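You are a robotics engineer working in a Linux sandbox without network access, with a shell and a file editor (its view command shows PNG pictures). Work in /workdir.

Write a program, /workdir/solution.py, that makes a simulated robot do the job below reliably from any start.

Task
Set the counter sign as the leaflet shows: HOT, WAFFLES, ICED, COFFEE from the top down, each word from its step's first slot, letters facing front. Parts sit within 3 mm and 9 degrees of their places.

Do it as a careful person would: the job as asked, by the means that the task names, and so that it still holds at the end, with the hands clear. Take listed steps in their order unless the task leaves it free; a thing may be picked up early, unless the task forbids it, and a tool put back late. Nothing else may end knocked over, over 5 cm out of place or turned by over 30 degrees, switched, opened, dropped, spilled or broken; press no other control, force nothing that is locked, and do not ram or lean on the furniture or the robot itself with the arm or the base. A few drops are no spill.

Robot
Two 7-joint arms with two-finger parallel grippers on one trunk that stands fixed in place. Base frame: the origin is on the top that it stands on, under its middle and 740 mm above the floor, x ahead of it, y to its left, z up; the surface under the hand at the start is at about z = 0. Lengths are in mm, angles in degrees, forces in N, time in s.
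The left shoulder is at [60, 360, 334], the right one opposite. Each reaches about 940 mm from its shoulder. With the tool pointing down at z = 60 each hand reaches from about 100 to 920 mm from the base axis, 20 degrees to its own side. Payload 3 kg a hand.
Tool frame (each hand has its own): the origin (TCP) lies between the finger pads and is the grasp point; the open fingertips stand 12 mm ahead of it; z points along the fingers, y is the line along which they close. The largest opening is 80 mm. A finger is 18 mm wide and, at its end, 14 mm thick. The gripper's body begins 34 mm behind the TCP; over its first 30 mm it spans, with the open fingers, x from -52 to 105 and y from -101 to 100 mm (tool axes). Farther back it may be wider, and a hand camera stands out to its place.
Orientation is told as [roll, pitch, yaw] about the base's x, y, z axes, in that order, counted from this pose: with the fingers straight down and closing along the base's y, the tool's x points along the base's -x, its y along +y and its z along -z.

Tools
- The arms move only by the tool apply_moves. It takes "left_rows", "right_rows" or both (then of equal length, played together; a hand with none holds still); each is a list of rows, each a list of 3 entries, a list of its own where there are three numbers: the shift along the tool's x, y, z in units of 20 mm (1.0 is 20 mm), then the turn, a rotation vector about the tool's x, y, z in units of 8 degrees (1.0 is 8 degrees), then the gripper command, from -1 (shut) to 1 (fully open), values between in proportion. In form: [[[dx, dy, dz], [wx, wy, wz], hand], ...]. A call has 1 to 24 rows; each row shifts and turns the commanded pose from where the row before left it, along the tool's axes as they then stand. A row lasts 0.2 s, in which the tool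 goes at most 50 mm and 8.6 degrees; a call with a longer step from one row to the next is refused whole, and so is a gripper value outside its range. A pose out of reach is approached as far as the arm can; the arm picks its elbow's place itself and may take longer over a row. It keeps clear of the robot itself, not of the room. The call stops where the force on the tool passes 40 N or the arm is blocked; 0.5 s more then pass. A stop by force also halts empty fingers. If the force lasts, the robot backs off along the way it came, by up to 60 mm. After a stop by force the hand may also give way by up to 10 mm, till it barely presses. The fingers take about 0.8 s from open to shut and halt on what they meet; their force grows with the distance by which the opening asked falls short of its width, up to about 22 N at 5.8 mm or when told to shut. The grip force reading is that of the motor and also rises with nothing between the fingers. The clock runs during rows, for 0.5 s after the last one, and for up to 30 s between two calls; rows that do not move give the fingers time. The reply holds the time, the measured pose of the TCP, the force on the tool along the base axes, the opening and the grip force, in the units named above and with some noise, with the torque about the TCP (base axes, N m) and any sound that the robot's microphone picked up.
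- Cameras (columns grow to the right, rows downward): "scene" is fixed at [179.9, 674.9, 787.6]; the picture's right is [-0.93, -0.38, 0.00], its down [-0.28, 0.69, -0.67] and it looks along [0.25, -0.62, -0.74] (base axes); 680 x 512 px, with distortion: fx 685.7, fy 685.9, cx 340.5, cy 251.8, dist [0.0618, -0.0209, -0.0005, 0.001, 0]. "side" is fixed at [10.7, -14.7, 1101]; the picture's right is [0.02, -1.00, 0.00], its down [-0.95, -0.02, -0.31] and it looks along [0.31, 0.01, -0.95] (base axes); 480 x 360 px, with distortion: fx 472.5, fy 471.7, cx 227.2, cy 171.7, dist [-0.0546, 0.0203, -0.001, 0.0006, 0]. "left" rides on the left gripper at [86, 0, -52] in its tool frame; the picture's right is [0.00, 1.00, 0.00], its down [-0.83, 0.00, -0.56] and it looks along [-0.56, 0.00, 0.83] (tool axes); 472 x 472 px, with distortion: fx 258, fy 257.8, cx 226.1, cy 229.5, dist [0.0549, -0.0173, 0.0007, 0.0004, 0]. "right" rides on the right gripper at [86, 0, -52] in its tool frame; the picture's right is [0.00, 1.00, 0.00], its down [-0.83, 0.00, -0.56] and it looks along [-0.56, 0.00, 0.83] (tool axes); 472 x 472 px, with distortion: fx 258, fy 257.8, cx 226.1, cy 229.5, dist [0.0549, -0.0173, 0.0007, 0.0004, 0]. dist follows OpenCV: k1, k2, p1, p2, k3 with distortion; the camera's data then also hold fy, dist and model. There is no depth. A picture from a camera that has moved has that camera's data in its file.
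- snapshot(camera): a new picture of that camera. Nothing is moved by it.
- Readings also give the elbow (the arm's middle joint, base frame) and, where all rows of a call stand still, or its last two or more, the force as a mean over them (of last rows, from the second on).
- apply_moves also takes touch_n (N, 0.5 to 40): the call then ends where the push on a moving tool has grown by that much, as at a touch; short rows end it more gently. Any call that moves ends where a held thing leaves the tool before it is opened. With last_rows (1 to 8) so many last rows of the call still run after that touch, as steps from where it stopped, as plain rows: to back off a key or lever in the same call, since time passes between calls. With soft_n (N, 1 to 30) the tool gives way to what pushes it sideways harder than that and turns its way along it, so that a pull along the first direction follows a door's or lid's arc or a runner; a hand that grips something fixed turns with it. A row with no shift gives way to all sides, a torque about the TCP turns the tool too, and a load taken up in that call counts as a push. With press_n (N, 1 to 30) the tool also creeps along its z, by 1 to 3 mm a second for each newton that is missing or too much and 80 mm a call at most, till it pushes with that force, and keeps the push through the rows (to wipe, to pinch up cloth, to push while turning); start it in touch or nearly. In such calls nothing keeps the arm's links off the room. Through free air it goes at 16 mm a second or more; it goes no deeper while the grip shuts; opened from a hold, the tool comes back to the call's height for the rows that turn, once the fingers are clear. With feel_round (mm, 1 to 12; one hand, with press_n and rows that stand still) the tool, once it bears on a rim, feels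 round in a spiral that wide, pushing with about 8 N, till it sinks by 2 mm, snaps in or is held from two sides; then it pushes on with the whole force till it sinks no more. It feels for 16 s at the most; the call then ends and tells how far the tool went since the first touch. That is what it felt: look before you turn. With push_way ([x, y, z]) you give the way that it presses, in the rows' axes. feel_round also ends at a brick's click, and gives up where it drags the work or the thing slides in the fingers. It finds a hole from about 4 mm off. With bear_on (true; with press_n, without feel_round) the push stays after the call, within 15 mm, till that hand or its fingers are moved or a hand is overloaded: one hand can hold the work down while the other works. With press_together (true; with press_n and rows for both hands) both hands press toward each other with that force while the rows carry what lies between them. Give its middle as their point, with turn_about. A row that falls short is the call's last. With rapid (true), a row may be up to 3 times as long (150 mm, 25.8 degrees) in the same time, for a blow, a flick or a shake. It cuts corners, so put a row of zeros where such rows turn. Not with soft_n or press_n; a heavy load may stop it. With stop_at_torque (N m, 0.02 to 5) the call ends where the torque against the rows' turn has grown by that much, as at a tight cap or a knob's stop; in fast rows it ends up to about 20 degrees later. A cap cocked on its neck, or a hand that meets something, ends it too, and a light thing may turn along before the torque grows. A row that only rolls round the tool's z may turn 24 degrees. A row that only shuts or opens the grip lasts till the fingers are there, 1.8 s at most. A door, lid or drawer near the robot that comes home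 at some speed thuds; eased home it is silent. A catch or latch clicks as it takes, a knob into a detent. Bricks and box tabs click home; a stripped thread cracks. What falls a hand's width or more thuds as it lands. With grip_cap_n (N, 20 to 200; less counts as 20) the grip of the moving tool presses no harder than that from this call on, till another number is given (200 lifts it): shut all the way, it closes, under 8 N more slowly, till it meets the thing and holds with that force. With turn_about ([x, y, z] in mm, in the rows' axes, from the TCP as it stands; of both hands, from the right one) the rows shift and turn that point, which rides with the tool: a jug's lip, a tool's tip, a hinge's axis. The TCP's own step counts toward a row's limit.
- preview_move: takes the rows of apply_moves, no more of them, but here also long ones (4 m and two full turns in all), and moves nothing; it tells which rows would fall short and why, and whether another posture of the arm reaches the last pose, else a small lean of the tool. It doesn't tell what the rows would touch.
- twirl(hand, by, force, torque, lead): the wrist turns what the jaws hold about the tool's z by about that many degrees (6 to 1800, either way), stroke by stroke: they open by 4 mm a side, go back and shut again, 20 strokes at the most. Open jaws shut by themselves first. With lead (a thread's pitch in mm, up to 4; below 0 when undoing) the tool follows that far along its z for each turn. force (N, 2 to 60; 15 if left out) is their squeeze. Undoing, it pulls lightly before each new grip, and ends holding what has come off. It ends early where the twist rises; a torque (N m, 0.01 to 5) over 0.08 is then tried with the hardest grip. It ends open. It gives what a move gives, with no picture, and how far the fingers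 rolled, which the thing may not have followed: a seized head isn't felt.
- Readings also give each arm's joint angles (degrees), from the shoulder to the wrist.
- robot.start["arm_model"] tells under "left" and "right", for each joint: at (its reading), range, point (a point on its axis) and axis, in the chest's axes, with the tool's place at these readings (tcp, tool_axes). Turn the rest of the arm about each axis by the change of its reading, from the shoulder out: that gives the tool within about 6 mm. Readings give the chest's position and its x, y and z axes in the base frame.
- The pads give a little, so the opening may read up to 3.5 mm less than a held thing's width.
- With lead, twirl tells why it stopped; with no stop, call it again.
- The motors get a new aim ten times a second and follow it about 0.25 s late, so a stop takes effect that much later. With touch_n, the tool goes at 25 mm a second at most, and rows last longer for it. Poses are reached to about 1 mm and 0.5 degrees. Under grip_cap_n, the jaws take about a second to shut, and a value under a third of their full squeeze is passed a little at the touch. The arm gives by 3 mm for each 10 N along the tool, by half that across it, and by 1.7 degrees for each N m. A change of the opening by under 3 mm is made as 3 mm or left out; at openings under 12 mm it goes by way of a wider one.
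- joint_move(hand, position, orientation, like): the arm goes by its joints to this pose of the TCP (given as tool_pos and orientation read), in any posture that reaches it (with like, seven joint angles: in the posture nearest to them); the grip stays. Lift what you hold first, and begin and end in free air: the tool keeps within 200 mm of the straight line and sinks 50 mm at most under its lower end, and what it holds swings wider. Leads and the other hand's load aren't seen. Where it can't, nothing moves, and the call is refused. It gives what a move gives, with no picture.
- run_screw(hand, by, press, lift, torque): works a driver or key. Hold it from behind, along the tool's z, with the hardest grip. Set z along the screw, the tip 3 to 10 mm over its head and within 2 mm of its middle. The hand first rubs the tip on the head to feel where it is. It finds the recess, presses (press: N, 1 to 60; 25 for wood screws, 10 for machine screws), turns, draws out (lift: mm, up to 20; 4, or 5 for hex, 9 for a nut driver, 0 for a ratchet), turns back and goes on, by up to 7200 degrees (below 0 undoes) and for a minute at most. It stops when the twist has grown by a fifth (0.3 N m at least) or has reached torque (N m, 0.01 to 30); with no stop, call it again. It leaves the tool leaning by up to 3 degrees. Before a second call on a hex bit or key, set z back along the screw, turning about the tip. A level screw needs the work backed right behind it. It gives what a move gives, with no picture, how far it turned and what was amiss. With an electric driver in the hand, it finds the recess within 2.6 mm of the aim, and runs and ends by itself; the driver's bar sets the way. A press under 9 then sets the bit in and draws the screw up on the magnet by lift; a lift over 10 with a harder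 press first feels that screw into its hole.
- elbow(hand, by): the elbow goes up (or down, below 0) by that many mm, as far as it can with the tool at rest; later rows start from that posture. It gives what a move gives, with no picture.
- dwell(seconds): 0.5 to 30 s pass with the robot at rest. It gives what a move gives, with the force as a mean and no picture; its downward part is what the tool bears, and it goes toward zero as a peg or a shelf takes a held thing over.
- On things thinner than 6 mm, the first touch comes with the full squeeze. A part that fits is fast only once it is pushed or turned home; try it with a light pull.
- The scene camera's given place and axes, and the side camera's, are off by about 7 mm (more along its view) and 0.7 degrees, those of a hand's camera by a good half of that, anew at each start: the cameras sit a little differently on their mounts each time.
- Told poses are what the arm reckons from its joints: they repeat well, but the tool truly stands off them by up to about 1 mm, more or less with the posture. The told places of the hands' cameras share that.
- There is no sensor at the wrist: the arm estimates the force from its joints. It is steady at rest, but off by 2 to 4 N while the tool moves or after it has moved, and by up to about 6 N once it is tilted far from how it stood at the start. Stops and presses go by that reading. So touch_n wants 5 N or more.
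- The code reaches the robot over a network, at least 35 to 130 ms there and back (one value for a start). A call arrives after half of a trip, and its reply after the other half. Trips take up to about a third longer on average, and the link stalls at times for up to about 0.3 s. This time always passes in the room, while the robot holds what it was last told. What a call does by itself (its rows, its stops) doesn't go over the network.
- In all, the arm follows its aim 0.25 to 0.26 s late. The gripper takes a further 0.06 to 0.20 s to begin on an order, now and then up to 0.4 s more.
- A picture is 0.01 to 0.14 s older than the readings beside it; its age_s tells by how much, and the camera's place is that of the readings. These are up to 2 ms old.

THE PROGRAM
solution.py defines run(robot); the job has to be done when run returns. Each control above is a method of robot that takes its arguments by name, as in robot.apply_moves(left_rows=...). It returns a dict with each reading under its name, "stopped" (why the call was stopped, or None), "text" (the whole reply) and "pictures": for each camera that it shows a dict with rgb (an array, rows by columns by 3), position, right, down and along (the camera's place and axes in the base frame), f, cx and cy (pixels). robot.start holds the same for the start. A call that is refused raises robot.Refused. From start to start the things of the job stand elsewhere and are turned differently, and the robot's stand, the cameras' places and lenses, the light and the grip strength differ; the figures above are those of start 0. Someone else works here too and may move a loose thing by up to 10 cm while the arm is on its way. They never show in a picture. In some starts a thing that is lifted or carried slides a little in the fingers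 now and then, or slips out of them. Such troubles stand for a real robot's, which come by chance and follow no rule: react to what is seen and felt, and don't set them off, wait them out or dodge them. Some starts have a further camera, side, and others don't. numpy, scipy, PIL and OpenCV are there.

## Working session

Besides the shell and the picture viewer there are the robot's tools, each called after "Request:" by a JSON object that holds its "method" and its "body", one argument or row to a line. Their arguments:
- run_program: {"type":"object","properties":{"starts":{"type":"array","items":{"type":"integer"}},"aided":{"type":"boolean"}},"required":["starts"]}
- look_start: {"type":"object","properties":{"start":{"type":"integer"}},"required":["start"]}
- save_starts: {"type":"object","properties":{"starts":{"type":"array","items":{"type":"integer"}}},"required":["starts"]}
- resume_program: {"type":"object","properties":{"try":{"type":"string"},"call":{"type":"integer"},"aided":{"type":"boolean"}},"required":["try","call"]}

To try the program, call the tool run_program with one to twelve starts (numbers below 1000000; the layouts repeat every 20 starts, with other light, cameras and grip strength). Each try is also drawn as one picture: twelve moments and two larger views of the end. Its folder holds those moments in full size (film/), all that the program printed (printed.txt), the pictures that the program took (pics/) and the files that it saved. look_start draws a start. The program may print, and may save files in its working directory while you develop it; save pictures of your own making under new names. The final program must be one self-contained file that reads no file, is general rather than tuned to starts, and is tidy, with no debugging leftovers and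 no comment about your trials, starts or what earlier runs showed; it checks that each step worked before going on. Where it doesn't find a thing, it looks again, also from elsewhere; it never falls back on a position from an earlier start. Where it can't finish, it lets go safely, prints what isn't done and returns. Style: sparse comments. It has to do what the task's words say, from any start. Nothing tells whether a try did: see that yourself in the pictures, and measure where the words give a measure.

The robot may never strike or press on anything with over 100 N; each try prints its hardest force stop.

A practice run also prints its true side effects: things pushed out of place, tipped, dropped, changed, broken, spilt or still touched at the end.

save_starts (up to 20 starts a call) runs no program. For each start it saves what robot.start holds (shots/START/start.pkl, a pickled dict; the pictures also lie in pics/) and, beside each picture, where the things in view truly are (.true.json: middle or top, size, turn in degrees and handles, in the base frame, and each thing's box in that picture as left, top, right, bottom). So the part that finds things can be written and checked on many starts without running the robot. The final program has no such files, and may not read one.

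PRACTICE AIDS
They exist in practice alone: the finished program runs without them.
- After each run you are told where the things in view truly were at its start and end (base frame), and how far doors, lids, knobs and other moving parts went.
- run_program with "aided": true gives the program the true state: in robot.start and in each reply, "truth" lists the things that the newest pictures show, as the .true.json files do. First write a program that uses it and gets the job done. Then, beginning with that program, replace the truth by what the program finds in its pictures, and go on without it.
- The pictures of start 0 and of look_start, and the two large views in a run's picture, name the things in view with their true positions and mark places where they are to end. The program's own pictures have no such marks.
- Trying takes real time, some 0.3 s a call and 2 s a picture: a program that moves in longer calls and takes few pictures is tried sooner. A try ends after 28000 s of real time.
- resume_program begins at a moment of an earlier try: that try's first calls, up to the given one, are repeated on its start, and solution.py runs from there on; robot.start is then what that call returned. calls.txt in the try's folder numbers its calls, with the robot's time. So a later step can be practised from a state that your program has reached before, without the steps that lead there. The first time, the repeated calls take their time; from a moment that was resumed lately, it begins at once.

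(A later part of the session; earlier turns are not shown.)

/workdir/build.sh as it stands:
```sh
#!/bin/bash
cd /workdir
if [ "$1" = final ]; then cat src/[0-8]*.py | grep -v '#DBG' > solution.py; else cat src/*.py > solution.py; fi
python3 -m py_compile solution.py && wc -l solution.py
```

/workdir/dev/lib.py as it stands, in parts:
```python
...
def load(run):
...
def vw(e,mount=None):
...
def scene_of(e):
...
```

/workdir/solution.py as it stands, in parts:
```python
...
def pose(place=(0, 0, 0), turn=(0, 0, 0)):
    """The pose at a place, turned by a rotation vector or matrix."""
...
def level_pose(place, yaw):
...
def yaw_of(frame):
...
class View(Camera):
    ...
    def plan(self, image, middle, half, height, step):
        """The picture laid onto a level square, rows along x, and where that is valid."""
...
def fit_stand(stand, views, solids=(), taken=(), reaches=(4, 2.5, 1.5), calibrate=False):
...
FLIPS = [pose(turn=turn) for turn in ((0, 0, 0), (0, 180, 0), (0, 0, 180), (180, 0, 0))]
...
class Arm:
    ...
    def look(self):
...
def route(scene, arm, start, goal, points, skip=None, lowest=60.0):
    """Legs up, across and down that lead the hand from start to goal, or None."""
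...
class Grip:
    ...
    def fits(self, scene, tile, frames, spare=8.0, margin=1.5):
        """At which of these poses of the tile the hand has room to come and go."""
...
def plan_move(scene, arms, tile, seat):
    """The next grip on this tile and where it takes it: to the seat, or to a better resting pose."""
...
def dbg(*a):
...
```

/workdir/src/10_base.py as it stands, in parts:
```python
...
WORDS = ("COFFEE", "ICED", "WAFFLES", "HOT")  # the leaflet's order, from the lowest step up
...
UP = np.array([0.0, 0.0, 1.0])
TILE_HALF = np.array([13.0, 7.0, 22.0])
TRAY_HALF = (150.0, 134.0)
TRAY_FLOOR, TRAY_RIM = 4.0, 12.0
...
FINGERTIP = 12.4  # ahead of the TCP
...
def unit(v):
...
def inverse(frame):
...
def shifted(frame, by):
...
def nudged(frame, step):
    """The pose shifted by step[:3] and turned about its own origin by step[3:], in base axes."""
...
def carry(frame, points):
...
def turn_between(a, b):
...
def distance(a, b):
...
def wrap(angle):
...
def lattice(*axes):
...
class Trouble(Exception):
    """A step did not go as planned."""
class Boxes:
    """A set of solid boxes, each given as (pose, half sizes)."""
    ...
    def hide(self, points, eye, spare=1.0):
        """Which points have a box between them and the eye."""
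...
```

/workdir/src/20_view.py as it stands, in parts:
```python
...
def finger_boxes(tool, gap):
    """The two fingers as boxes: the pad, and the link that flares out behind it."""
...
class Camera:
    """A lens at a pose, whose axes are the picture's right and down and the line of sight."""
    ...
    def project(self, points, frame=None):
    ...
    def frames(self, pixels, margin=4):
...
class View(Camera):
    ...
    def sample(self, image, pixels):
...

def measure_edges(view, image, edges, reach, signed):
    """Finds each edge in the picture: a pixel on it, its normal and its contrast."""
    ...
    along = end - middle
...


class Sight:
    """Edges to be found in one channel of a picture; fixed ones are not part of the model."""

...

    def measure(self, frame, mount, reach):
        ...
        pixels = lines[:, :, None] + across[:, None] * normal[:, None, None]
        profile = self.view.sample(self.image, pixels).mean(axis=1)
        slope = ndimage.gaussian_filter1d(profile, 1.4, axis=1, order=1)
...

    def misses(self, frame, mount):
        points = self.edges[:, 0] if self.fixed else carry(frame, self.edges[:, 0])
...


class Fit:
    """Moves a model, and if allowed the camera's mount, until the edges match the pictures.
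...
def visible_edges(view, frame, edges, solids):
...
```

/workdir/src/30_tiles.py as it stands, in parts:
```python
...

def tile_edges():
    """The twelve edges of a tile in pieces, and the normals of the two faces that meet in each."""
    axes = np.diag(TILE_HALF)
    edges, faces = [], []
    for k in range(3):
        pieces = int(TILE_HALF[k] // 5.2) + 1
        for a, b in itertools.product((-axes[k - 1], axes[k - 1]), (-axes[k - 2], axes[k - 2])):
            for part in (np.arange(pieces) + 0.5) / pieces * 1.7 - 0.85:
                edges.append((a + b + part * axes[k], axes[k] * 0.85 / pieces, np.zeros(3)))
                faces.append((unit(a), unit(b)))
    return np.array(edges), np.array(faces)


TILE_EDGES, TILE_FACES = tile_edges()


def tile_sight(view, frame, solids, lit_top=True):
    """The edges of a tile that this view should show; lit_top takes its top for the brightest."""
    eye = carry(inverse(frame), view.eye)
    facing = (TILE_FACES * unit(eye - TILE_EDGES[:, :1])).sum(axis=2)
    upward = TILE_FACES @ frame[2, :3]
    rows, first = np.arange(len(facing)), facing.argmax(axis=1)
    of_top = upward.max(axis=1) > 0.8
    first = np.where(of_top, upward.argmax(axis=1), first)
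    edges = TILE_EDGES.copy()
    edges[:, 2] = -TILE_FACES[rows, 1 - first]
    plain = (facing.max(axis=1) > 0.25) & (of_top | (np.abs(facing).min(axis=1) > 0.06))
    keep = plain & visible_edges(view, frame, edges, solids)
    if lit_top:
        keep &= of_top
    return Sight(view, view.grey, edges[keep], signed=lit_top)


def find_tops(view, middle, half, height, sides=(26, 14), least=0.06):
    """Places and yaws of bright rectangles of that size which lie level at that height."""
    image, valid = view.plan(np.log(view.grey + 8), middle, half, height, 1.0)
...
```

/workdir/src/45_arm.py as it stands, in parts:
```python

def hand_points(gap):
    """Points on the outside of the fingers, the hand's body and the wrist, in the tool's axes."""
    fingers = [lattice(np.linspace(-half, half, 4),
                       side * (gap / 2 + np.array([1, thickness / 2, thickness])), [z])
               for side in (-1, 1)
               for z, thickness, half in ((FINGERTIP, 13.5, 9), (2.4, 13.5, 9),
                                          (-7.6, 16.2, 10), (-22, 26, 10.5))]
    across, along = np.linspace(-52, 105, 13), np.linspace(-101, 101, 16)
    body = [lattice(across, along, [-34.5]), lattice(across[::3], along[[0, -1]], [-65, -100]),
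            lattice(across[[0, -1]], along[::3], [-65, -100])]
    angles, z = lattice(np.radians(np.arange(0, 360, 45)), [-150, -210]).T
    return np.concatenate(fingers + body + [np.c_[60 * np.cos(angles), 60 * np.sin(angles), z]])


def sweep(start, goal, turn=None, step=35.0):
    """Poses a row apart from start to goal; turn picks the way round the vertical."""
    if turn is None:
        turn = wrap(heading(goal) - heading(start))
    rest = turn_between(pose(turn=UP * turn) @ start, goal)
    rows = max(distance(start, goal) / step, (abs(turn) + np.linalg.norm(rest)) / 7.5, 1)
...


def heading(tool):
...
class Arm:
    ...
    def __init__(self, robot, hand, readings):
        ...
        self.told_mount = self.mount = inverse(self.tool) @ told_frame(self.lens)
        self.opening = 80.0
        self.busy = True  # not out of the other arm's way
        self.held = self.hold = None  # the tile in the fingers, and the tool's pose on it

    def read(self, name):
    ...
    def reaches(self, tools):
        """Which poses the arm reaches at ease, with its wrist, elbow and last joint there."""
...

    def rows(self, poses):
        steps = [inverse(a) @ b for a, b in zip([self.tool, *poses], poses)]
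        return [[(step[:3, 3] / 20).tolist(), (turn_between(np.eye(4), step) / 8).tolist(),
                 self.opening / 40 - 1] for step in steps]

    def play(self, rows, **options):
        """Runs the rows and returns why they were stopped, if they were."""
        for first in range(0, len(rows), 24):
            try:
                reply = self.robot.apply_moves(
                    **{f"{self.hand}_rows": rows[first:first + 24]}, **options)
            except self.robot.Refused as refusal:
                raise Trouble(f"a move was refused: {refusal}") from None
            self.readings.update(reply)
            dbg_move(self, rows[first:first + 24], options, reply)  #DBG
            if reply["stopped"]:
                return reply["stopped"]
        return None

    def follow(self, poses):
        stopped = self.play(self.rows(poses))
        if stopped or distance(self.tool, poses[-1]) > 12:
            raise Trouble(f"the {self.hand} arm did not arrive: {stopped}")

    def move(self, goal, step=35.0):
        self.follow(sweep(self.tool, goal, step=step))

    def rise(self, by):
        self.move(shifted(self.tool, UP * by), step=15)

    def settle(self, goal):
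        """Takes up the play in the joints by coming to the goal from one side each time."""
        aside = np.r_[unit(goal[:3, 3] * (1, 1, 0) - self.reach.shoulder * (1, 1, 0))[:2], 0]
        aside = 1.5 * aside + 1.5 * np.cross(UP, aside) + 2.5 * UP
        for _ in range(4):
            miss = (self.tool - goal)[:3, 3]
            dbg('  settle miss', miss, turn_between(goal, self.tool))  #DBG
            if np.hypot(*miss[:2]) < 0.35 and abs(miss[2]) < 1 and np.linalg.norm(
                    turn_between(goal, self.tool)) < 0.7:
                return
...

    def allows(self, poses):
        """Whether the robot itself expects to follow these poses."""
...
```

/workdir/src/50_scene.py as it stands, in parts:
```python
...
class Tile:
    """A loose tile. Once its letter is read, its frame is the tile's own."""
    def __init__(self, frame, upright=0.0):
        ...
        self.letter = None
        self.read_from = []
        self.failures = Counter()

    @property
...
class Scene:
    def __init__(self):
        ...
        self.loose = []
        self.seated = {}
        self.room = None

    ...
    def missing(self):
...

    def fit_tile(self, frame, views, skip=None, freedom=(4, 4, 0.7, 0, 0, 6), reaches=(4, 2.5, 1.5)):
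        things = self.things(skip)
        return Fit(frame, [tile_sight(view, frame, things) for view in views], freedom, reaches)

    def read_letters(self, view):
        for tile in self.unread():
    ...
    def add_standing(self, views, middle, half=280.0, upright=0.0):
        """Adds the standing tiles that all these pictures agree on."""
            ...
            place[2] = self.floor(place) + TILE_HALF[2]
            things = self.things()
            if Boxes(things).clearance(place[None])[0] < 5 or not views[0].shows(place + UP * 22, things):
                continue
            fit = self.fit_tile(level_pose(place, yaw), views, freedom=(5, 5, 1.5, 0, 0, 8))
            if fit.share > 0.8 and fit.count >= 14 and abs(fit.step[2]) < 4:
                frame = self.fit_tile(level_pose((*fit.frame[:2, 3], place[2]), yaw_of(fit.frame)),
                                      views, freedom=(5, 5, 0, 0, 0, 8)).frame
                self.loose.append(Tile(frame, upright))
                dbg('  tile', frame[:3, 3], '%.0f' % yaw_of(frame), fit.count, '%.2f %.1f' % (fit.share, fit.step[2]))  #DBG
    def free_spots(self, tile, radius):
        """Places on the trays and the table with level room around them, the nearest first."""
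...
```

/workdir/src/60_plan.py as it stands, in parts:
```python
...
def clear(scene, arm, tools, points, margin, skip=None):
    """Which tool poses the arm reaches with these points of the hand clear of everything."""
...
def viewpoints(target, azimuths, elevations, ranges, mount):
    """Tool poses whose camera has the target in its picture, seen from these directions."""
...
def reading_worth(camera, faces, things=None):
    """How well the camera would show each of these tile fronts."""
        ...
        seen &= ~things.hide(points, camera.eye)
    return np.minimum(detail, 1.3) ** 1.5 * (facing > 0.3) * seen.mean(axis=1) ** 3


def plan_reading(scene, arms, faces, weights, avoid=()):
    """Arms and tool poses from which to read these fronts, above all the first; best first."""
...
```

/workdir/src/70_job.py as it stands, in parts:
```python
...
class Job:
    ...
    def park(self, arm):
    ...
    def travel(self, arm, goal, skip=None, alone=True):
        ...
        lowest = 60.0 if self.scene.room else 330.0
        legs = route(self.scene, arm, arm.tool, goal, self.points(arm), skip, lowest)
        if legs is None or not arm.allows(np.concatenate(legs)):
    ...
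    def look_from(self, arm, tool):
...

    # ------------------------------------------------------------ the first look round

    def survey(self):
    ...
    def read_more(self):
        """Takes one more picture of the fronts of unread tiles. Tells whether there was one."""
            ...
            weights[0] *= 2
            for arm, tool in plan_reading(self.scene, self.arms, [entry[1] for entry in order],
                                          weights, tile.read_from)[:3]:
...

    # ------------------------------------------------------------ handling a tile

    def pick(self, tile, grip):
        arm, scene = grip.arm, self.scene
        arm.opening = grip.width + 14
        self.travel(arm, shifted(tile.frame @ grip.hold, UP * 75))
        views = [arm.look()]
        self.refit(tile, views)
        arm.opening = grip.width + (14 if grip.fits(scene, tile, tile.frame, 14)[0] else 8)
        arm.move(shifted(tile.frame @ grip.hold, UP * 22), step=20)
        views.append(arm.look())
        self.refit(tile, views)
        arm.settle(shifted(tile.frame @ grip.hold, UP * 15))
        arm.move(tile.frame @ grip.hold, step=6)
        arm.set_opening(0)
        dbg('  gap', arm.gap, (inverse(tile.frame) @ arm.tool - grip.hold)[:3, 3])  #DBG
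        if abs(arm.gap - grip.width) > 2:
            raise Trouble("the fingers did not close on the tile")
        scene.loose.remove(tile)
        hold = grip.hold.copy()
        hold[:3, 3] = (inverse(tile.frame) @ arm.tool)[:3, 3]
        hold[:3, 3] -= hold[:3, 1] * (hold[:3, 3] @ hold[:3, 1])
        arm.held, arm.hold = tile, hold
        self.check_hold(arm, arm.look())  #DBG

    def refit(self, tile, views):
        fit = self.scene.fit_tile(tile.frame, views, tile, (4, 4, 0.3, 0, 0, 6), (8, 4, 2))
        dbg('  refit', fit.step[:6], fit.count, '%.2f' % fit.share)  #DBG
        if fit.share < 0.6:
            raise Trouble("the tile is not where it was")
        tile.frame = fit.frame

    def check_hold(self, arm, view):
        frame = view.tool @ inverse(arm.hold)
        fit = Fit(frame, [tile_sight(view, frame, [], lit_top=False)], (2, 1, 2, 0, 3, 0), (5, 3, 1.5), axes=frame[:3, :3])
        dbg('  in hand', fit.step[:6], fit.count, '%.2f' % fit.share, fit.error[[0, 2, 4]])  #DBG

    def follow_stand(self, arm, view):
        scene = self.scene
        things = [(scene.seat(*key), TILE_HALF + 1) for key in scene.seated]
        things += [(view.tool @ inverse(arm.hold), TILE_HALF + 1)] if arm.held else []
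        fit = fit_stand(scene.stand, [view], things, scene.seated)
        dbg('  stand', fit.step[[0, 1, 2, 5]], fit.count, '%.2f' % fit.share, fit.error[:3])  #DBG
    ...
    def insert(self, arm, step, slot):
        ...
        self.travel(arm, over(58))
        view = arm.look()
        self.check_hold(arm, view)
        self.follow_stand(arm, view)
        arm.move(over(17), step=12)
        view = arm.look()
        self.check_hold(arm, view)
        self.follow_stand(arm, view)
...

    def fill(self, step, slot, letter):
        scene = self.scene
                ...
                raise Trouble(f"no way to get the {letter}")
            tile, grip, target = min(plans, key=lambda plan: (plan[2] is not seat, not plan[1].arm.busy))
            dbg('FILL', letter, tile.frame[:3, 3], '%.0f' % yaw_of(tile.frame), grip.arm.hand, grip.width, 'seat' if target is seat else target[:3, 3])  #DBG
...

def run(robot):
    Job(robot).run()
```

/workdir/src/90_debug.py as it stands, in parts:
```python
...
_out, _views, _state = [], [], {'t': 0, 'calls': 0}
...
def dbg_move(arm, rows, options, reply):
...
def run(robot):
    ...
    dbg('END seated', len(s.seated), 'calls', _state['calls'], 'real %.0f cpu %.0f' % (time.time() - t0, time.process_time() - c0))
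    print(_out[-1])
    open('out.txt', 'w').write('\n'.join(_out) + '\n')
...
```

```bash
cd /workdir && python3 - <<'E'
import re
def sub(f,a,b,n=1):
    s=open(f).read(); assert a in s,(f,a); open(f,'w').write(s.replace(a,b,n))
def between(f,a,b,new):
    s=open(f).read(); i=s.index(a); j=s.index(b,i) if b else len(s); open(f,'w').write(s[:i]+new+s[j:])
sub('src/10_base.py','TRAY_HALF = (150','TILE_CHAMFER = 2.0  # round the foot\nTRAY_HALF = (150')
between('src/20_view.py','def measure_edges','class Sight','')
between('src/20_view.py','        profile = self.view.sample(self.image, pixels).mean(axis=1)','    def misses','''        profile = np.atleast_3d(self.view.sample(self.image, pixels).mean(axis=1)) + 8
        slopes = ndimage.gaussian_filter1d(profile, 1.4, axis=1, order=1)
        shade, slope = profile.mean(axis=2), slopes.mean(axis=2)
        if not self.signed:
            tint = slopes - profile * (slope / shade)[..., None]
            slope = np.hypot(slope, 1.5 * np.linalg.norm(tint, axis=2))
        peak = (slope * np.exp(-0.4 * (across / reach) ** 2))[:, 4:-4].argmax(axis=1) + 4
        rows = np.arange(len(edges))
        before, top, after = (slope[rows, peak + i] for i in (-1, 0, 1))
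        fine = np.clip(0.5 * (before - after) / np.minimum(before - 2 * top + after, -1e-6), -1, 1)
        self.pixels, self.normal = middle + (across[peak] + 0.5 * fine)[:, None] * normal, normal
        return 5 * top / shade[rows, peak] * (top >= np.maximum(before, after) * 0.9)

''')
sub('src/20_view.py','"""Edges to be found in one channel of a picture; fixed ones are not part of the model."""','"""Edges to be found in a picture; signed ones have a bright side, fixed ones never move."""')
between('src/30_tiles.py','def tile_edges','def find_tops','''def tile_edges():
    """The twelve edges of a tile in pieces, and the normals of the two faces that meet in each."""
    axes, middle = np.diag(TILE_HALF - (0.1, 0.1, TILE_CHAMFER / 2)), UP * TILE_CHAMFER / 2
    edges, faces = [], []
    for k in range(3):
        pieces = int(TILE_HALF[k] // 5.2) + 1
        for a, b in itertools.product((-axes[k - 1], axes[k - 1]), (-axes[k - 2], axes[k - 2])):
            for part in (np.arange(pieces) + 0.5) / pieces * 1.7 - 0.85:
                edges.append((middle + a + b + part * axes[k], axes[k] * 0.85 / pieces, np.zeros(3)))
                faces.append((unit(a), unit(b)))
    return np.array(edges), np.array(faces)


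TILE_EDGES, TILE_FACES = tile_edges()


def tile_sight(view, frame, solids, lit_top=False):
    """The edges of a tile that this view should show; lit_top takes only those of a bright top."""
    eye = carry(inverse(frame), view.eye)
    facing = (TILE_FACES * unit(eye - TILE_EDGES[:, :1])).sum(axis=2)
    upward = TILE_FACES @ frame[2, :3]
    rows, first = np.arange(len(facing)), facing.argmax(axis=1)
    of_top = upward.max(axis=1) > 0.8
    first = np.where(of_top, upward.argmax(axis=1), first)
    edges = TILE_EDGES.copy()
    edges[:, 2] = -TILE_FACES[rows, 1 - first]
    plain = (facing.max(axis=1) > 0.25) & (of_top | (np.abs(facing).min(axis=1) > 0.06))
    keep = plain & visible_edges(view, frame, edges, solids)
    keep &= carry(frame, edges[:, 0])[:, 2] > TRAY_FLOOR + 4
    if lit_top:
        keep &= of_top
    return Sight(view, view.grey if lit_top else view.rgb, edges[keep], signed=lit_top)


''')
between('src/45_arm.py','def hand_points','def sweep','''def hand_points(gap):
    """Points on the outside of the fingers, the hand and its camera, in the tool's axes."""
    fingers = [lattice(np.linspace(-half, half, 4),
                       side * (gap / 2 + np.array([1, thickness / 2, thickness])), [z])
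               for side in (-1, 1)
               for z, thickness, half in ((FINGERTIP, 13.5, 8), (2.4, 13.5, 9),
                                          (-7.6, 16.2, 10), (-22, 26, 10.5))]
    along = np.linspace(-101, 101, 16)
    body = [lattice((-17, -6, 6, 17), along, [-34.5]), lattice((-24, 24), along, (-48, -100)),
            lattice((-17, 17), (-101, 101), (-74, -150)),
            lattice((-52, -38), (-15, 0, 15), (-46, -65, -83))]
    camera = [lattice([x], (-20, -7, 7, 20), [z])
              for x, z in ((76, -61), (85, -54), (94, -47), (104, -58), (114, -70), (55, -80))]
    angles, z = lattice(np.radians(np.arange(0, 360, 45)), (-110, -160, -210)).T
    wrist = [np.c_[50 * np.cos(angles), 50 * np.sin(angles), z]]
    return np.concatenate(fingers + body + camera + wrist)


''')
sub('src/45_arm.py',"        self.opening = 80.0\n","        self.aim, self.opening = self.tool, 80.0  # as last commanded\n")
between('src/45_arm.py','    def rows(self','    def allows','''    def rows(self, poses):
        steps = [inverse(a) @ b for a, b in zip([self.aim, *poses], poses)]
        return [[(step[:3, 3] / 20).tolist(), (turn_between(np.eye(4), step) / 8).tolist(),
                 self.opening / 40 - 1] for step in steps]

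    def play(self, poses, **options):
        """Goes through these poses and returns why it was stopped, if it was."""
        for first in range(0, len(poses), 24):
            part = poses[first:first + 24]
            try:
                reply = self.robot.apply_moves(**{f"{self.hand}_rows": self.rows(part)}, **options)
            except self.robot.Refused as refusal:
                raise Trouble(f"a move was refused: {refusal}") from None
            self.readings.update(reply)
            dbg_move(self, part, options, reply)  #DBG
            if reply["stopped"] or "press_n" in options or distance(self.tool, part[-1]) > 5:
                self.aim = self.tool
                return reply["stopped"] or "it did not arrive"
            # The robot keeps its own aim; single readings scatter round it.
            miss = np.r_[(self.tool - part[-1])[:3, 3], turn_between(part[-1], self.tool)]
            self.aim = nudged(part[-1], miss * (0 if options else 0.25))
        return None

    def follow(self, poses):
        stopped = self.play(poses)
        if stopped:
            raise Trouble(f"the {self.hand} arm was stopped: {stopped}")

    def move(self, goal, step=35.0):
        self.follow(sweep(self.aim, goal, step=step))

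    def rise(self, by):
        self.move(shifted(self.aim, UP * by), step=15)

    def set_opening(self, opening):
        self.opening = float(np.clip(opening, 0, 80))
        self.follow([self.aim])

''')
sub('src/50_scene.py','''    def fit_tile(self, frame, views, skip=None, freedom=(4, 4, 0.7, 0, 0, 6), reaches=(4, 2.5, 1.5)):
        things = self.things(skip)
        return Fit(frame, [tile_sight(view, frame, things) for view in views], freedom, reaches)''','''    def fit_tile(self, frame, views, skip=None, freedom=(4, 4, 0.7, 0, 0, 6), reaches=(4, 2.5, 1.5),
                 lit_top=False):
        things = self.things(skip)
        sights = [tile_sight(view, frame, things, lit_top) for view in views]
        return Fit(frame, sights, freedom, reaches)''')
sub('src/50_scene.py','freedom=(5, 5, 1.5, 0, 0, 8))','freedom=(5, 5, 1.5, 0, 0, 8), lit_top=True)')
sub('src/50_scene.py','views, freedom=(5, 5, 0, 0, 0, 8)).frame','views, freedom=(5, 5, 0, 0, 0, 8), lit_top=True).frame')
sub('src/60_plan.py','np.minimum(detail, 1.3)','np.clip(detail, 0, 1.3)')
E
cd dev && cat > t_review.py <<'E'
from lib import *
L=load('009'); 
print('own tile')
for i in (21,22,26,27,31,32,36,37,41,42,46,47):
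    e=L[i]; v=vw(e); s=scene_of(e)
    t=min(s.loose,key=lambda t:np.hypot(*(t.frame-v.tool)[:2,3]))
    a=s.fit_tile(t.frame,[v],t,(4,4,.3,0,0,6),(8,4,2)); b=s.fit_tile(t.frame,[v],t,(4,4,.3,0,0,6),(8,4,2),True)
    print(i,a.step[[0,1,2,5]],a.count,'%.2f'%a.share,'|',b.step[[0,1,2,5]],b.count,'%.2f'%b.share)
T=[];F=[];rng=np.random.default_rng(0)
for e in L[10:]:
    v=vw(e); s=scene_of(e)
    for t in s.loose:
        a=s.fit_tile(t.frame,[v],t,(1.5,1.5,.3,0,0,2),(3,1.5))
        if len(a.agree)>=10: T.append((a.share,len(a.agree),distance(v.frame,t.frame)))
        f=shifted(t.frame,np.r_[unit(rng.normal(size=2))*rng.uniform(10,40),0])
        a=s.fit_tile(f,[v],t,(1.5,1.5,.3,0,0,2),(3,1.5))
        if len(a.agree)>=10: F.append((a.share,len(a.agree)))
T=np.array(T);F=np.array(F)
print(len(T),np.percentile(T[:,0],[0,1,5,25,50]),len(F),np.percentile(F[:,0],[50,75,95,99,100]))
print(T[np.argsort(T[:,0])[:8]])
E
python3 t_review.py
```

```text
own tile
21 [ 0.04 -0.15 -0.1  -0.52] 13 0.87 | [ 0.05 -0.13 -0.11 -0.49] 10 1.00
22 [-0.18  0.32 -0.04 -0.47] 12 0.80 | [-0.19  0.08  0.04 -0.49] 7 0.70
26 [-0.19 -0.53  0.02 -1.04] 10 1.00 | [ 0.02 -0.4   0.02 -1.4 ] 8 0.80
27 [-0.25 -0.16  0.14  1.78] 12 1.00 | [-0.23 -0.3   0.12  1.48] 6 0.60
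31 [-0.79 -0.21 -0.06  0.34] 12 0.80 | [-0.78 -0.21 -0.07  0.28] 10 1.00
32 [-0.18 -0.36 -0.12 -0.18] 13 0.87 | [-0.18 -0.28 -0.15  0.05] 6 0.60
36 [ 0.23 -0.31 -0.03  0.3 ] 12 0.80 | [ 0.24 -0.27 -0.05  0.58] 10 1.00
37 [ 0.11 -0.65  0.17 -0.17] 13 0.87 | [ 1.4   0.54  0.11 10.66] 3 0.30
41 [-0.1  -0.16 -0.07 -0.13] 12 0.80 | [-0.07 -0.12 -0.11  0.35] 10 1.00
42 [ 0.33 -0.99  0.35 -0.09] 13 0.87 | [ 0.57 -0.06  0.03  2.67] 3 0.30
46 [-0.8  -0.35  0.01  0.32] 12 0.80 | [-0.81 -0.33 -0.    0.36] 10 1.00
47 [ 0.12  0.1  -0.1  -0.47] 15 1.00 | [ 3.27 -1.51 -0.02 -0.33] 3 0.30
105 [0.47 0.56 0.71 0.88 1.  ] 112 [0.28 0.4  0.53 0.61 0.85]
[[  0.47  15.   110.96]
 [  0.55  20.   185.23]
 [  0.69  13.   261.98]
 [  0.7   20.   171.51]
 [  0.7   10.   226.18]
 [  0.7   20.   127.4 ]
 [  0.75  16.   421.43]
 [  0.75  20.   298.96]]
```

```bash
cd /workdir && python3 - <<'E'
def between(f,a,b,new):
    s=open(f).read(); i=s.index(a); j=s.index(b,i) if b else len(s); open(f,'w').write(s[:i]+new+s[j:])
between('src/70_job.py','    def pick(self','    def fill(self','''    def pick(self, tile, grip):
        arm, scene = grip.arm, self.scene
        arm.opening = grip.width + 14
        self.travel(arm, shifted(tile.frame @ grip.hold, UP * 70))
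        tile.frame = self.refit(tile, arm.look(), (8, 4, 2))
        arm.opening = grip.width + (14 if grip.fits(scene, tile, tile.frame, 14)[0] else 8)
        arm.move(shifted(tile.frame @ grip.hold, UP * 20), step=20)
        if distance(tile.frame, self.refit(tile, arm.look(), (4, 2))) > 2.5:
            raise Trouble("the tile has moved")
        arm.move(tile.frame @ grip.hold, step=7)
        arm.set_opening(0)
        dbg('  gap', arm.gap, (inverse(tile.frame) @ arm.tool - grip.hold)[:3, 3])  #DBG
        if abs(arm.gap - grip.width) > 2:
            raise Trouble("the fingers did not close on the tile")
        scene.loose.remove(tile)
        hold = grip.hold.copy()
        hold[:3, 3] = (inverse(tile.frame) @ arm.tool)[:3, 3]
        hold[:3, 3] -= hold[:3, 1] * (hold[:3, 3] @ hold[:3, 1])
        arm.held, arm.hold = tile, hold
        self.check_hold(arm, arm.look())  #DBG

    def refit(self, tile, view, reaches):
        fit = self.scene.fit_tile(tile.frame, [view], tile, (4, 4, 0.3, 0, 0, 6), reaches)
        dbg('  refit', fit.step[:6], fit.count, '%.2f' % fit.share)  #DBG
        if fit.share < 0.6:
            raise Trouble("the tile is not where it was")
        return fit.frame

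    def check_hold(self, arm, view):
        frame = view.tool @ inverse(arm.hold)
        fit = Fit(frame, [tile_sight(view, frame, self.scene.things())], (2, 1, 2, 2, 3, 2), (5, 3, 1.5), axes=frame[:3, :3])
        foot = carry(inverse(frame), view.eye) + UP * 20
        moved = carry(inverse(frame) @ fit.frame, -UP * 20) + UP * 20
        moved -= foot * moved[2] / foot[2]
        dbg('  in hand', fit.step[:6], fit.count, '%.2f' % fit.share, 'foot', moved[:2])  #DBG
        return moved

    def follow_stand(self, arm, views):
        scene = self.scene
        things = [(scene.seat(*key), TILE_HALF + 1) for key in scene.seated]
        things += [(view.tool @ inverse(arm.hold), TILE_HALF + 1) for view in views if arm.held]
        fit = fit_stand(scene.stand, views, things, scene.seated)
        dbg('  stand', fit.step[[0, 1, 2, 5]], fit.count, '%.2f' % fit.share, fit.error[:3])  #DBG
        if fit.share < 0.5:
            raise Trouble("the stand is not where it was")
        scene.stand = level_pose((*fit.frame[:2, 3], 0), yaw_of(fit.frame))

    def insert(self, arm, step, slot):
        scene, moved = self.scene, np.zeros(3)

        def over(height):
            return scene.seat(step, slot) @ pose(UP * height - moved) @ arm.hold

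        self.travel(arm, over(50))
        views = [arm.look()]
        feet = [self.check_hold(arm, views[0])]
        self.follow_stand(arm, views)
        arm.move(over(22), step=14)
        views.append(arm.look())
        feet.append(self.check_hold(arm, views[1]))
        self.follow_stand(arm, views)
        moved = np.mean(feet, axis=0)
        arm.move(over(13), step=5)
        dbg('  at', (inverse(over(13)) @ arm.tool)[:3, 3])  #DBG
        stopped = arm.play(sweep(arm.aim, over(0.5), step=3), touch_n=12)
        dbg('  down', (inverse(over(0)) @ arm.tool)[:3, 3], arm.read('ft_force'), stopped and 'STOPPED')  #DBG
        if (arm.tool - over(0))[2, 3] > 2.5:
            arm.move(over(11.5))
            stopped = arm.play([arm.aim] * 3, press_n=6, feel_round=3)
            dbg('  FEEL', (inverse(over(0)) @ arm.tool)[:3, 3], arm.read('ft_force'), stopped)  #DBG
            if (arm.tool - over(0))[2, 3] > 2.5:
                raise Trouble("the tile does not go in")
        arm.set_opening(arm.gap + 3.6)
        scene.seated[step, slot] = arm.held.letter
        arm.held = None
        arm.rise(25)

    def put_down(self, arm, rest):
        tile = arm.held
        self.travel(arm, shifted(rest @ arm.hold, UP * 60))
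        arm.move(shifted(rest @ arm.hold, UP * 6), step=15)
        stopped = arm.play(sweep(arm.aim, shifted(rest @ arm.hold, -UP), step=2), touch_n=6)
        dbg('  put', (arm.tool - rest @ arm.hold)[:3, 3], arm.read('ft_force'), stopped)  #DBG
        tile.frame = level_pose((*(arm.tool @ inverse(arm.hold))[:2, 3], rest[2, 3]), yaw_of(rest))
        arm.set_opening(arm.gap + 10)
        self.scene.loose.append(tile)
        arm.held = None
        arm.rise(40)

''')
s=open('src/70_job.py').read()
s=s.replace("key=lambda plan: (plan[2] is not seat, not plan[1].arm.busy))","key=lambda plan: (plan[2] is not seat, np.linalg.norm(plan[1].arm.reach.shoulder - plan[0].frame[:3, 3])))")
s=s.replace("route(self.scene, arm, arm.tool,","route(self.scene, arm, arm.aim,")
open('src/70_job.py','w').write(s)
E
cat > exp/e2.py <<'E'

def job_run(self):
    self.survey()
    L, R = self.arms
    s = self.scene
    tile = min((t for t in s.loose if t.frame[1, 3] < 0), key=lambda t: abs(t.frame[0, 3] - 370) + abs(t.frame[1, 3] + 220))
    if tile.frame[0, 1] < 0: tile.frame = tile.frame @ FLIPS[2]
    grip, seat = next(plan_move(s, [R], tile, s.seat(1, 2)))
    self.pick(tile, grip)
    arm = R
    for dx, dy in [(0,0),(.8,0),(-.8,0),(1.4,0),(-1.4,0),(2,0),(-2,0),(0,.8),(0,-.8),(0,1.4),(0,-1.4),(0,2),(0,-2),(1.3,1.3),(-1.3,-1.3)]:
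        moved = np.zeros(3)
        def over(h, d=(0, 0)): return s.seat(1, 2) @ pose(UP * h - moved + (*d, 0)) @ arm.hold
        self.travel(arm, over(22)) if dx == dy == 0 else arm.move(over(22), step=8)
        v = arm.look(); moved = self.check_hold(arm, v); self.follow_stand(arm, [v])
        arm.move(over(13, (dx, dy)), step=5)
        def loc(): return (inverse(s.seat(1, 2)) @ arm.tool @ inverse(arm.hold))[:3, 3] + moved
        a = loc()
        stopped = arm.play(sweep(arm.aim, over(0.5, (dx, dy)), step=3), touch_n=14)
        dbg('TRY', (dx, dy), a, '->', loc(), np.array(arm.read('ft_force')) @ s.stand[:3, :3], stopped and 'STOPPED', turn_between(over(0), arm.tool))
        arm.rise(13)
Job.run = job_run
E
cat src/*.py exp/e2.py > solution.py
```

```text
(no output)
```

Request:
{"method": "run_program", "body": {
  "starts": [40],
  "aided": true
}}

```text
start 40: the program ran to its end; ended at 130 s after 131 calls; force stops 0; side effects: sign c7 is still touched; picture: runs/011_start40/film.png
truly, at the start (base frame, mm): sign stand middle [312.0, -40.0, 64.0], turned -87.0 degrees; letter c tile middle [253.0, 190.0, 26.0], turned -94.0 degrees; letter o tile middle [268.0, -313.0, 26.0], turned -90.0 degrees; letter f tile middle [362.0, 333.0, 26.0], turned -94.0 degrees; letter f tile middle [260.0, 309.0, 26.0], turned -94.0 degrees; letter e tile middle [456.0, 237.0, 26.0], turned -94.0 degrees; letter e tile middle [368.0, -403.0, 26.0], turned -90.0 degrees; letter i tile middle [268.0, -373.0, 26.0], turned -90.0 degrees; letter c tile middle [368.0, -223.0, 26.0], turned -90.0 degrees; letter e tile middle [468.0, -313.0, 26.0], turned -90.0 degrees; letter d tile middle [452.0, 177.0, 26.0], turned -94.0 degrees; letter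 w tile middle [397.0, 227.0, 26.0], turned 19.0 degrees; letter a tile middle [268.0, -253.0, 26.0], turned -90.0 degrees; letter f tile middle [468.0, -253.0, 26.0], turned -90.0 degrees; letter f tile middle [468.0, -373.0, 26.0], turned -90.0 degrees; letter l tile middle [351.0, 153.0, 26.0], turned -94.0 degrees
truly, at the end (base frame, mm): sign stand middle [312.0, -40.0, 64.0], turned -87.0 degrees; letter c tile middle [253.0, 190.0, 26.0], turned -94.0 degrees; letter o tile middle [268.0, -313.0, 26.0], turned -90.0 degrees; letter f tile middle [362.0, 333.0, 26.0], turned -94.0 degrees; letter f tile middle [260.0, 309.0, 26.0], turned -94.0 degrees; letter e tile middle [456.0, 237.0, 26.0], turned -94.0 degrees; letter e tile middle [368.0, -403.0, 26.0], turned -90.0 degrees; letter i tile middle [268.0, -373.0, 26.0], turned -90.0 degrees; letter c tile middle [285.0, -10.0, 86.0], turned -87.0 degrees; letter e tile middle [468.0, -313.0, 26.0], turned -90.0 degrees; letter d tile middle [452.0, 177.0, 26.0], turned -94.0 degrees; letter w tile middle [397.0, 227.0, 26.0], turned 19.0 degrees; letter a tile middle [268.0, -253.0, 26.0], turned -90.0 degrees; letter f tile middle [468.0, -253.0, 26.0], turned -90.0 degrees; letter f tile middle [468.0, -373.0, 26.0], turned -90.0 degrees; letter l tile middle [351.0, 153.0, 26.0], turned -94.0 degrees
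 130.4 END seated 0 calls 131 real 75 cpu 8
```

```bash
cd /workdir && grep -v "named\|  tile\|view\|STOP s" runs/011*/out.txt | cut -c1-150
```

```text
  20.2 calib left 1.0 1.0 [311.96 -39.56  -0.22] -86.84 [-0.59  0.6  -0.38  0.36  0.24 -0.16]
  42.4 calib right 1.0 1.0 [311.33 -39.62  -0.29] -86.79 [-1.2   0.3  -0.08  0.17  0.53 -0.2 ]
  50.2 tray [356.63 244.59] -3.0 points 0 None
  50.2 tray [ 368. -314.] 0.0 points 152 (array([-0.86,  0.  ,  0.5 ]), array([ 534.13, -270.18,    0.  ]))
  50.2 missing 0
  56.2   refit [ 0.06 -0.41 -0.03  0.    0.   -0.6 ] 13 0.87
  57.5   refit [ 0.22  0.25  0.16  0.    0.   -0.23] 13 0.87
  59.8   gap 13.9 [0.08 0.51 0.33]
  59.8   in hand [-0.24  0.06  0.16 -0.6  -0.7  -0.31] 8 0.89 foot [-0.13 -0.16]
  65.0   in hand [-0.21  0.14  0.06 -0.2  -0.5  -0.31] 11 1.00 foot [-0.08  0.07]
  65.0   stand [-0.45 -0.09  0.25 -0.  ] 44 0.94 [0.04 0.04 0.06]
  67.7 TRY (0, 0) [-0.    0.34 12.47] -> [ 0.27 -0.17 -0.03] [-0.31 -0.08  0.9 ] None [-0.21  0.09  0.2 ]
  69.4   in hand [-0.24  0.2   0.03  0.19 -0.56 -0.13] 11 1.00 foot [-0.07  0.27]
  69.4   stand [ 0.37 -0.07 -0.07 -0.02] 44 0.94 [0.04 0.04 0.06]
  72.0 TRY (0.8, 0) [ 1.17  0.64 12.97] -> [0.86 0.55 0.07] [-0.32 -0.38  0.9 ] None [ 0.    0.   -0.18]
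  73.9   in hand [-0.21  0.41  0.08  0.35 -0.32 -0.4 ] 11 1.00 foot [-0.17  0.53]
  73.9   stand [-0.17  0.02 -0.02  0.02] 44 0.94 [0.04 0.04 0.06]
  76.5 TRY (-0.8, 0) [-0.1  -0.37 12.57] -> [-0.3  -0.26  0.67] [-0.79  0.24  0.2 ] None [ 0.   0.  -0.2]
  78.2   in hand [-0.18  0.45  0.09  0.59 -0.5  -0.43] 11 1.00 foot [-0.08  0.65]
  78.2   stand [-0.02 -0.02 -0.09 -0.05] 44 0.94 [0.04 0.04 0.06]
  81.0 TRY (1.4, 0) [ 1.91 -0.05 12.77] -> [ 0.75 -0.29  0.17] [-1.35  0.88  1.7 ] None [ 0.1   0.01 -0.15]
  82.8   in hand [-0.78  0.92  0.18  1.49  1.67 -0.56] 11 1.00 foot [-1.53  1.43]
  82.8   stand [-0.02 -0.01  0.09  0.01] 44 0.94 [0.04 0.04 0.06]
  85.4 TRY (-1.4, 0) [-1.5  -0.05 12.97] -> [-0.99 -0.37  0.27] [3.42 0.21 2.6 ] None [-0.3  -0.02  0.25]
  87.2   in hand [-0.64  0.77  0.03  1.72  0.7   0.47] 11 1.00 foot [-0.92  1.36]
  87.2   stand [-0.   -0.08 -0.31  0.02] 45 0.94 [0.04 0.04 0.05]
  89.8 TRY (2, 0) [ 1.74  0.26 12.57] -> [0.5  0.26 0.98] [-2.51 -0.06  2.3 ] None [ 0.31 -0.08 -0.07]
  91.5   in hand [-1.15  0.93  0.09  1.65  2.15 -0.01] 11 1.00 foot [-2.   1.5]
  91.5   stand [ 0.04  0.1  -0.21  0.06] 44 0.94 [0.04 0.04 0.06]
  94.2 TRY (-2, 0) [-2.17  0.24 12.77] -> [-2.21  0.54  0.07] [2.73 0.45 1.1 ] None [-0.1  -0.01  0.27]
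  96.1   in hand [-0.4   0.74  0.22  1.24 -0.08  0.02] 11 1.00 foot [-0.57  1.15]
  96.1   stand [-0.07  0.17 -0.09 -0.03] 44 0.94 [0.04 0.04 0.06]
  98.8 TRY (0, 0.8) [-0.11  0.82 13.07] -> [-0.03  0.33  0.37] [-0.29 -3.39  2.3 ] None [-0.01  0.2  -0.1 ]
 100.5   in hand [-0.39  0.87  0.22  1.68 -0.06 -0.34] 11 1.00 foot [-0.56  1.44]
 100.5   stand [ 0.05 -0.08  0.   -0.02] 45 0.94 [0.04 0.04 0.05]
 103.1 TRY (0, -0.8) [ 0.03 -0.55 13.17] -> [-0.06 -0.35  0.97] [-0.21 -0.19  1.1 ] None [ 0.    0.   -0.18]
 104.8   in hand [-0.4   0.89  0.18  1.73 -0.12 -0.31] 11 1.00 foot [-0.52  1.48]
 104.8   stand [-0.02 -0.3  -0.12  0.02] 44 0.94 [0.04 0.04 0.06]
 107.5 TRY (0, 1.4) [ 0.17  1.51 12.87] -> [-0.06  0.94  0.97] [-0.94 -4.35  1.9 ] None [-0.01  0.2   0.3 ]
 109.2   in hand [-0.34  0.81  0.2   1.73 -0.19 -0.17] 11 1.00 foot [-0.45  1.4 ]
 109.2   stand [-0.03  0.28 -0.21 -0.03] 46 0.98 [0.04 0.04 0.06]
 112.1 TRY (0, -1.4) [-0.22 -1.33 13.07] -> [ 0.17 -0.67  1.07] [0.32 2.19 3.3 ] None [ 0.11 -0.19 -0.17]
 113.8   in hand [-0.28  1.12  0.07  2.75 -0.25  0.63] 10 0.91 foot [-0.28  2.07]
 113.8   stand [ 0.36 -0.15 -0.28  0.08] 45 0.94 [0.04 0.04 0.05]
 116.4 TRY (0, 2) [ 0.31  1.91 13.27] -> [-0.8   1.77  9.37] [ 0.62 -1.44  2.2 ] STOPPED [0.   0.   0.25]
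 117.9   in hand [-0.09  1.09  0.18  2.55 -0.76  0.51] 10 0.91 foot [-0.    1.96]
 117.9   stand [-0.3   0.06  0.02 -0.02] 45 0.94 [0.04 0.04 0.05]
 120.8 TRY (0, -2) [ 0.42 -2.31 13.27] -> [-0.34 -0.73  1.17] [0.72 3.87 3.2 ] None [ 0.12 -0.29 -0.23]
 122.5   in hand [-0.21  1.27 -0.02  3.18 -0.72  0.57] 10 0.91 foot [0.03 2.38]
 122.5   stand [ 0.03  0.17 -0.1  -0.05] 44 0.94 [0.04 0.04 0.06]
 125.2 TRY (1.3, 1.3) [ 1.25  1.72 13.67] -> [1.02 1.14 0.57] [-0.19 -3.39  1.9 ] None [-0.01  0.2  -0.18]
 127.0   in hand [-0.22  0.94  0.16  2.14 -0.05  0.28] 10 0.91 foot [-0.35  1.68]
 127.0   stand [0.2  0.05 0.11 0.  ] 44 0.94 [0.04 0.04 0.06]
 129.6 TRY (-1.3, -1.3) [-0.6  -1.26 13.17] -> [-0.77 -0.6   0.67] [-0.06  0.8   1.  ] None [ 0.01 -0.2  -0.18]
 130.4 END seated 0 calls 131 real 75 cpu 8
```

```bash
cd /workdir && python3 - <<'E'
def sub(f,a,b,n=1):
    s=open(f).read(); assert a in s,(f,a); open(f,'w').write(s.replace(a,b,n))
def between(f,a,b,new):
    s=open(f).read(); i=s.index(a); j=s.index(b,i) if b else len(s); open(f,'w').write(s[:i]+new+s[j:])
sub('src/50_scene.py',"        self.seated = {}\n","        self.lost = []\n        self.seated = {}\n")
sub('src/50_scene.py',"        self.read_from = []\n","        self.read_from = []\n        self.searches = 0\n")
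sub('src/50_scene.py',"    def read_letters(self, view):",'''    def lose(self, tile):
        dbg('  LOST', tile.letter, tile.frame[:3, 3])  #DBG
        if tile in self.loose:
            self.loose.remove(tile)
        tile.searches = 0
        self.lost.append(tile)

    def review(self, view):
        """Gives up the tiles that this picture shows to have left their places."""
        for tile in list(self.loose):
            if distance(view.frame, tile.frame) < 380:
                fit = self.fit_tile(tile.frame, [view], tile, (1.5, 1.5, 0.3, 0, 0, 2), (3, 1.5))
                if len(fit.agree) >= 12 and fit.share < 0.45:
                    self.lose(tile)

    def add(self, frame, upright=0.0):
        """Enters a tile that was found; one that has not moved after all keeps its letter."""
        tile = Tile(frame, upright)
        if self.lost:
            old = min(self.lost, key=lambda lost: distance(lost.frame, frame))
            self.lost.remove(old)
            tile.failures = old.failures
            for flip in FLIPS if old.letter and distance(old.frame, frame) < 4 else ():
                if np.linalg.norm(turn_between(old.frame, frame @ flip)) < 10:
                    tile.frame, tile.letter = frame @ flip, old.letter
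        self.loose.append(tile)

    def read_letters(self, view):''')
sub('src/50_scene.py',"self.loose.append(Tile(frame, upright))","self.add(frame, upright)")
sub('src/50_scene.py',"            things = self.things()\n            if Boxes","            things = self.things()\n            if not self.missing():\n                return\n            if Boxes")
between('src/60_plan.py','def plan_reading',None,'''def best_views(scene, arms, target, directions, worth, avoid):
    """Arms and tool poses for the pictures of the highest worth, away from earlier ones."""
    options = []
    for arm in arms:
        tools = viewpoints(target, *directions, arm.mount)
        for tool in tools[arm.reaches(tools)[0] & (tools[:, 2, 3] > target[2] + 60)]:
            camera = Camera(arm.lens, tool @ arm.mount)
            if all(np.linalg.norm(camera.eye - eye) > 50 for eye in avoid):
                ease = (1.2 if arm.busy else 1) * (1 - distance(tool, arm.aim) / 5000
                                                   - abs(wrap(heading(tool) - heading(arm.aim))) / 2000)
                ease *= 1 if target[1] * arm.side > -100 else 0.6
                options.append((ease * worth(camera, None), ease, arm, tool, camera))
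    ranked, points = [], hand_points(80)
    for hope, ease, arm, tool, camera in sorted(options, key=lambda option: -option[0]):
        if hope <= (sorted(entry[0] for entry in ranked)[-3] if len(ranked) >= 3 else 0):
            break
        if clear(scene, arm, tool, points, 20.0)[0]:
            value = ease * worth(camera, Boxes(scene.things() + finger_boxes(tool, 80)))
            ranked += [(value, arm, tool)] if value > 0 else []
    return [entry[1:] for entry in sorted(ranked, key=lambda entry: -entry[0])[:3]]


def reading_views(scene, arms, faces, weights, avoid):
    """Views of these tile fronts, above all of the first."""
    face = faces[0]
    azimuths = np.degrees(np.arctan2(-face[1, 1], -face[0, 1])) + np.array([0, -25, 25, -50, 50])
    directions = ((np.arange(0, 360, 60), (60, 80), (175, 230, 300)) if face[2, 1] < -0.7
                  else (azimuths, (28, 38, 48, 58), (145, 180, 230, 300)))

    def worth(camera, things):
        each = reading_worth(camera, faces, things)
        return each @ weights * (each[0] > 0.05)

    return best_views(scene, arms, face[:3, 3] + UP * 6, directions, worth, avoid)


def overhead_views(scene, arms, place, reach, avoid):
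    """Views from above of the table round this place."""
    ring = place + lattice((-0.3, 0, 0.3), (-0.3, 0, 0.3), [0]) * reach

    def worth(camera, things):
        seen = camera.frames(camera.project(ring), 30)
        if things is not None:
            seen &= ~things.hide(ring, camera.eye, spare=60)
        return seen[4] * seen.mean() * unit(camera.eye - place)[2] ** 2

    directions = np.arange(0, 360, 45), (82, 70, 55), [reach]
    return best_views(scene, arms, place, directions, worth, avoid)
''')
between('src/70_job.py','            for arm, tool in plan_reading','    # ------------------------------------------------------------ handling','''            view = self.look_first(reading_views(self.scene, self.arms, [entry[1] for entry in order],
                                                 weights, tile.read_from))
            if view:
                dbg('read', tile.frame[:3, 3], view.tool[:3, 3], heading(view.tool))  #DBG
                tile.read_from.append(view.eye)
                self.scene.review(view)
                self.scene.read_letters(view)
                return True
        return False

    def search(self, place, reach):
        """Looks over the table round this place for tiles that are not where they were."""
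        dbg('SEARCH', place, reach)  #DBG
        views = []
        for _ in range(3):
            view = self.look_first(overhead_views(self.scene, self.arms, np.array([*place[:2], 20]),
                                                  reach, [view.eye for view in views]))
            if view:
                self.scene.review(view)
                views.append(view)
        if len(views) > 1:
            self.scene.add_standing(views, place[:2], 0.7 * reach)

''')
sub('src/70_job.py','''    # ------------------------------------------------------------ the first look''','''    def look_first(self, options):
        """A picture from the first of these arms and poses that has a way there, or None."""
        for arm, tool in options:
            arm.opening = 80.0
            try:
                return self.look_from(arm, tool)
            except Trouble:
                self.retreat(arm)
        return None

    def retreat(self, arm):
        if arm.aim[2, 3] < 250:
            arm.play(sweep(arm.aim, shifted(arm.aim, UP * 50), step=15))

    # ------------------------------------------------------------ the first look''')
sub('src/70_job.py','''        tile.frame = self.refit(tile, arm.look(), (8, 4, 2))
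''','''        view = arm.look()
        tile.frame = self.refit(tile, view, (8, 4, 2))
        scene.review(view)
        if tile not in scene.loose or any(not lost.searches for lost in scene.lost):
            raise Trouble("a tile has been moved")
''')
sub('src/70_job.py','''        if fit.share < 0.6:
            raise Trouble("the tile is not''','''        if fit.share < 0.6:
            self.scene.lose(tile)
            raise Trouble("the tile is not''')
sub('src/70_job.py','''            raise Trouble("the fingers did not''','''            arm.set_opening(grip.width + 14)
            scene.lose(tile)
            raise Trouble("the fingers did not''')
sub('src/70_job.py','touch_n=12','touch_n=14')
between('src/70_job.py','    def fill(self','def run(robot','''    def fill(self, step, slot):
        """Moves a tile one stage toward this slot. Tells whether there was a way to."""
        scene, letter = self.scene, WORDS[step][slot]
        seat = scene.seat(step, slot)
        plans = [(tile, *plan) for tile in scene.loose if tile.letter == letter
                 for plan in itertools.islice(plan_move(scene, self.arms, tile, seat), 1)]
        if not plans:
            return False
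        tile, grip, target = min(plans, key=lambda plan: (
            plan[2] is not seat, np.linalg.norm(plan[1].arm.reach.shoulder - plan[0].frame[:3, 3])))
        dbg('FILL', letter, tile.frame[:3, 3], '%.0f' % yaw_of(tile.frame), grip.arm.hand, grip.width, 'seat' if target is seat else target[:3, 3])  #DBG
        self.pick(tile, grip)
        if target is seat:
            self.insert(grip.arm, step, slot)
        else:
            self.put_down(grip.arm, target)
        return True

    def advance(self):
        """Does the next thing that is to be done. Tells whether there was one."""
        scene = self.scene
        for tile in scene.lost:
            if tile.searches < 2:
                tile.searches += 1
                self.search(tile.frame[:3, 3], (280, 400)[tile.searches - 1])
                return True
        if self.read_more():
            return True
        return any(self.fill(step, slot) for step, word in enumerate(WORDS)
                   for slot in range(len(word)) if (step, slot) not in scene.seated)

    def recover(self):
        for arm in self.arms:
            if arm.held:
                arm.set_opening(0)
                if arm.gap < 8:
                    arm.held.frame = arm.tool @ inverse(arm.hold)
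                    self.scene.lose(arm.held)
                    arm.held = None
                    arm.opening = 40
            self.retreat(arm)
            if arm.held:
                spot = self.scene.free_spots(arm.held, 24)[0]
                self.put_down(arm, level_pose(spot + UP * TILE_HALF[2], yaw_of(self.scene.stand)))

    def run(self):
        self.survey()
        for _ in range(12):
            try:
                while self.advance():
                    pass
                break
            except Trouble as trouble:
                dbg('TROUBLE', trouble)  #DBG
                self.recover()
        for arm in self.arms:
            self.park(arm)


''')
sub('src/90_debug.py',"    print(_out[-1])","    print(_out[-1], 'troubles', sum('TROUBLE' in l for l in _out), 'feel', sum('FEEL' in l for l in _out))")
E
./build.sh
```

```text
1525 solution.py
```

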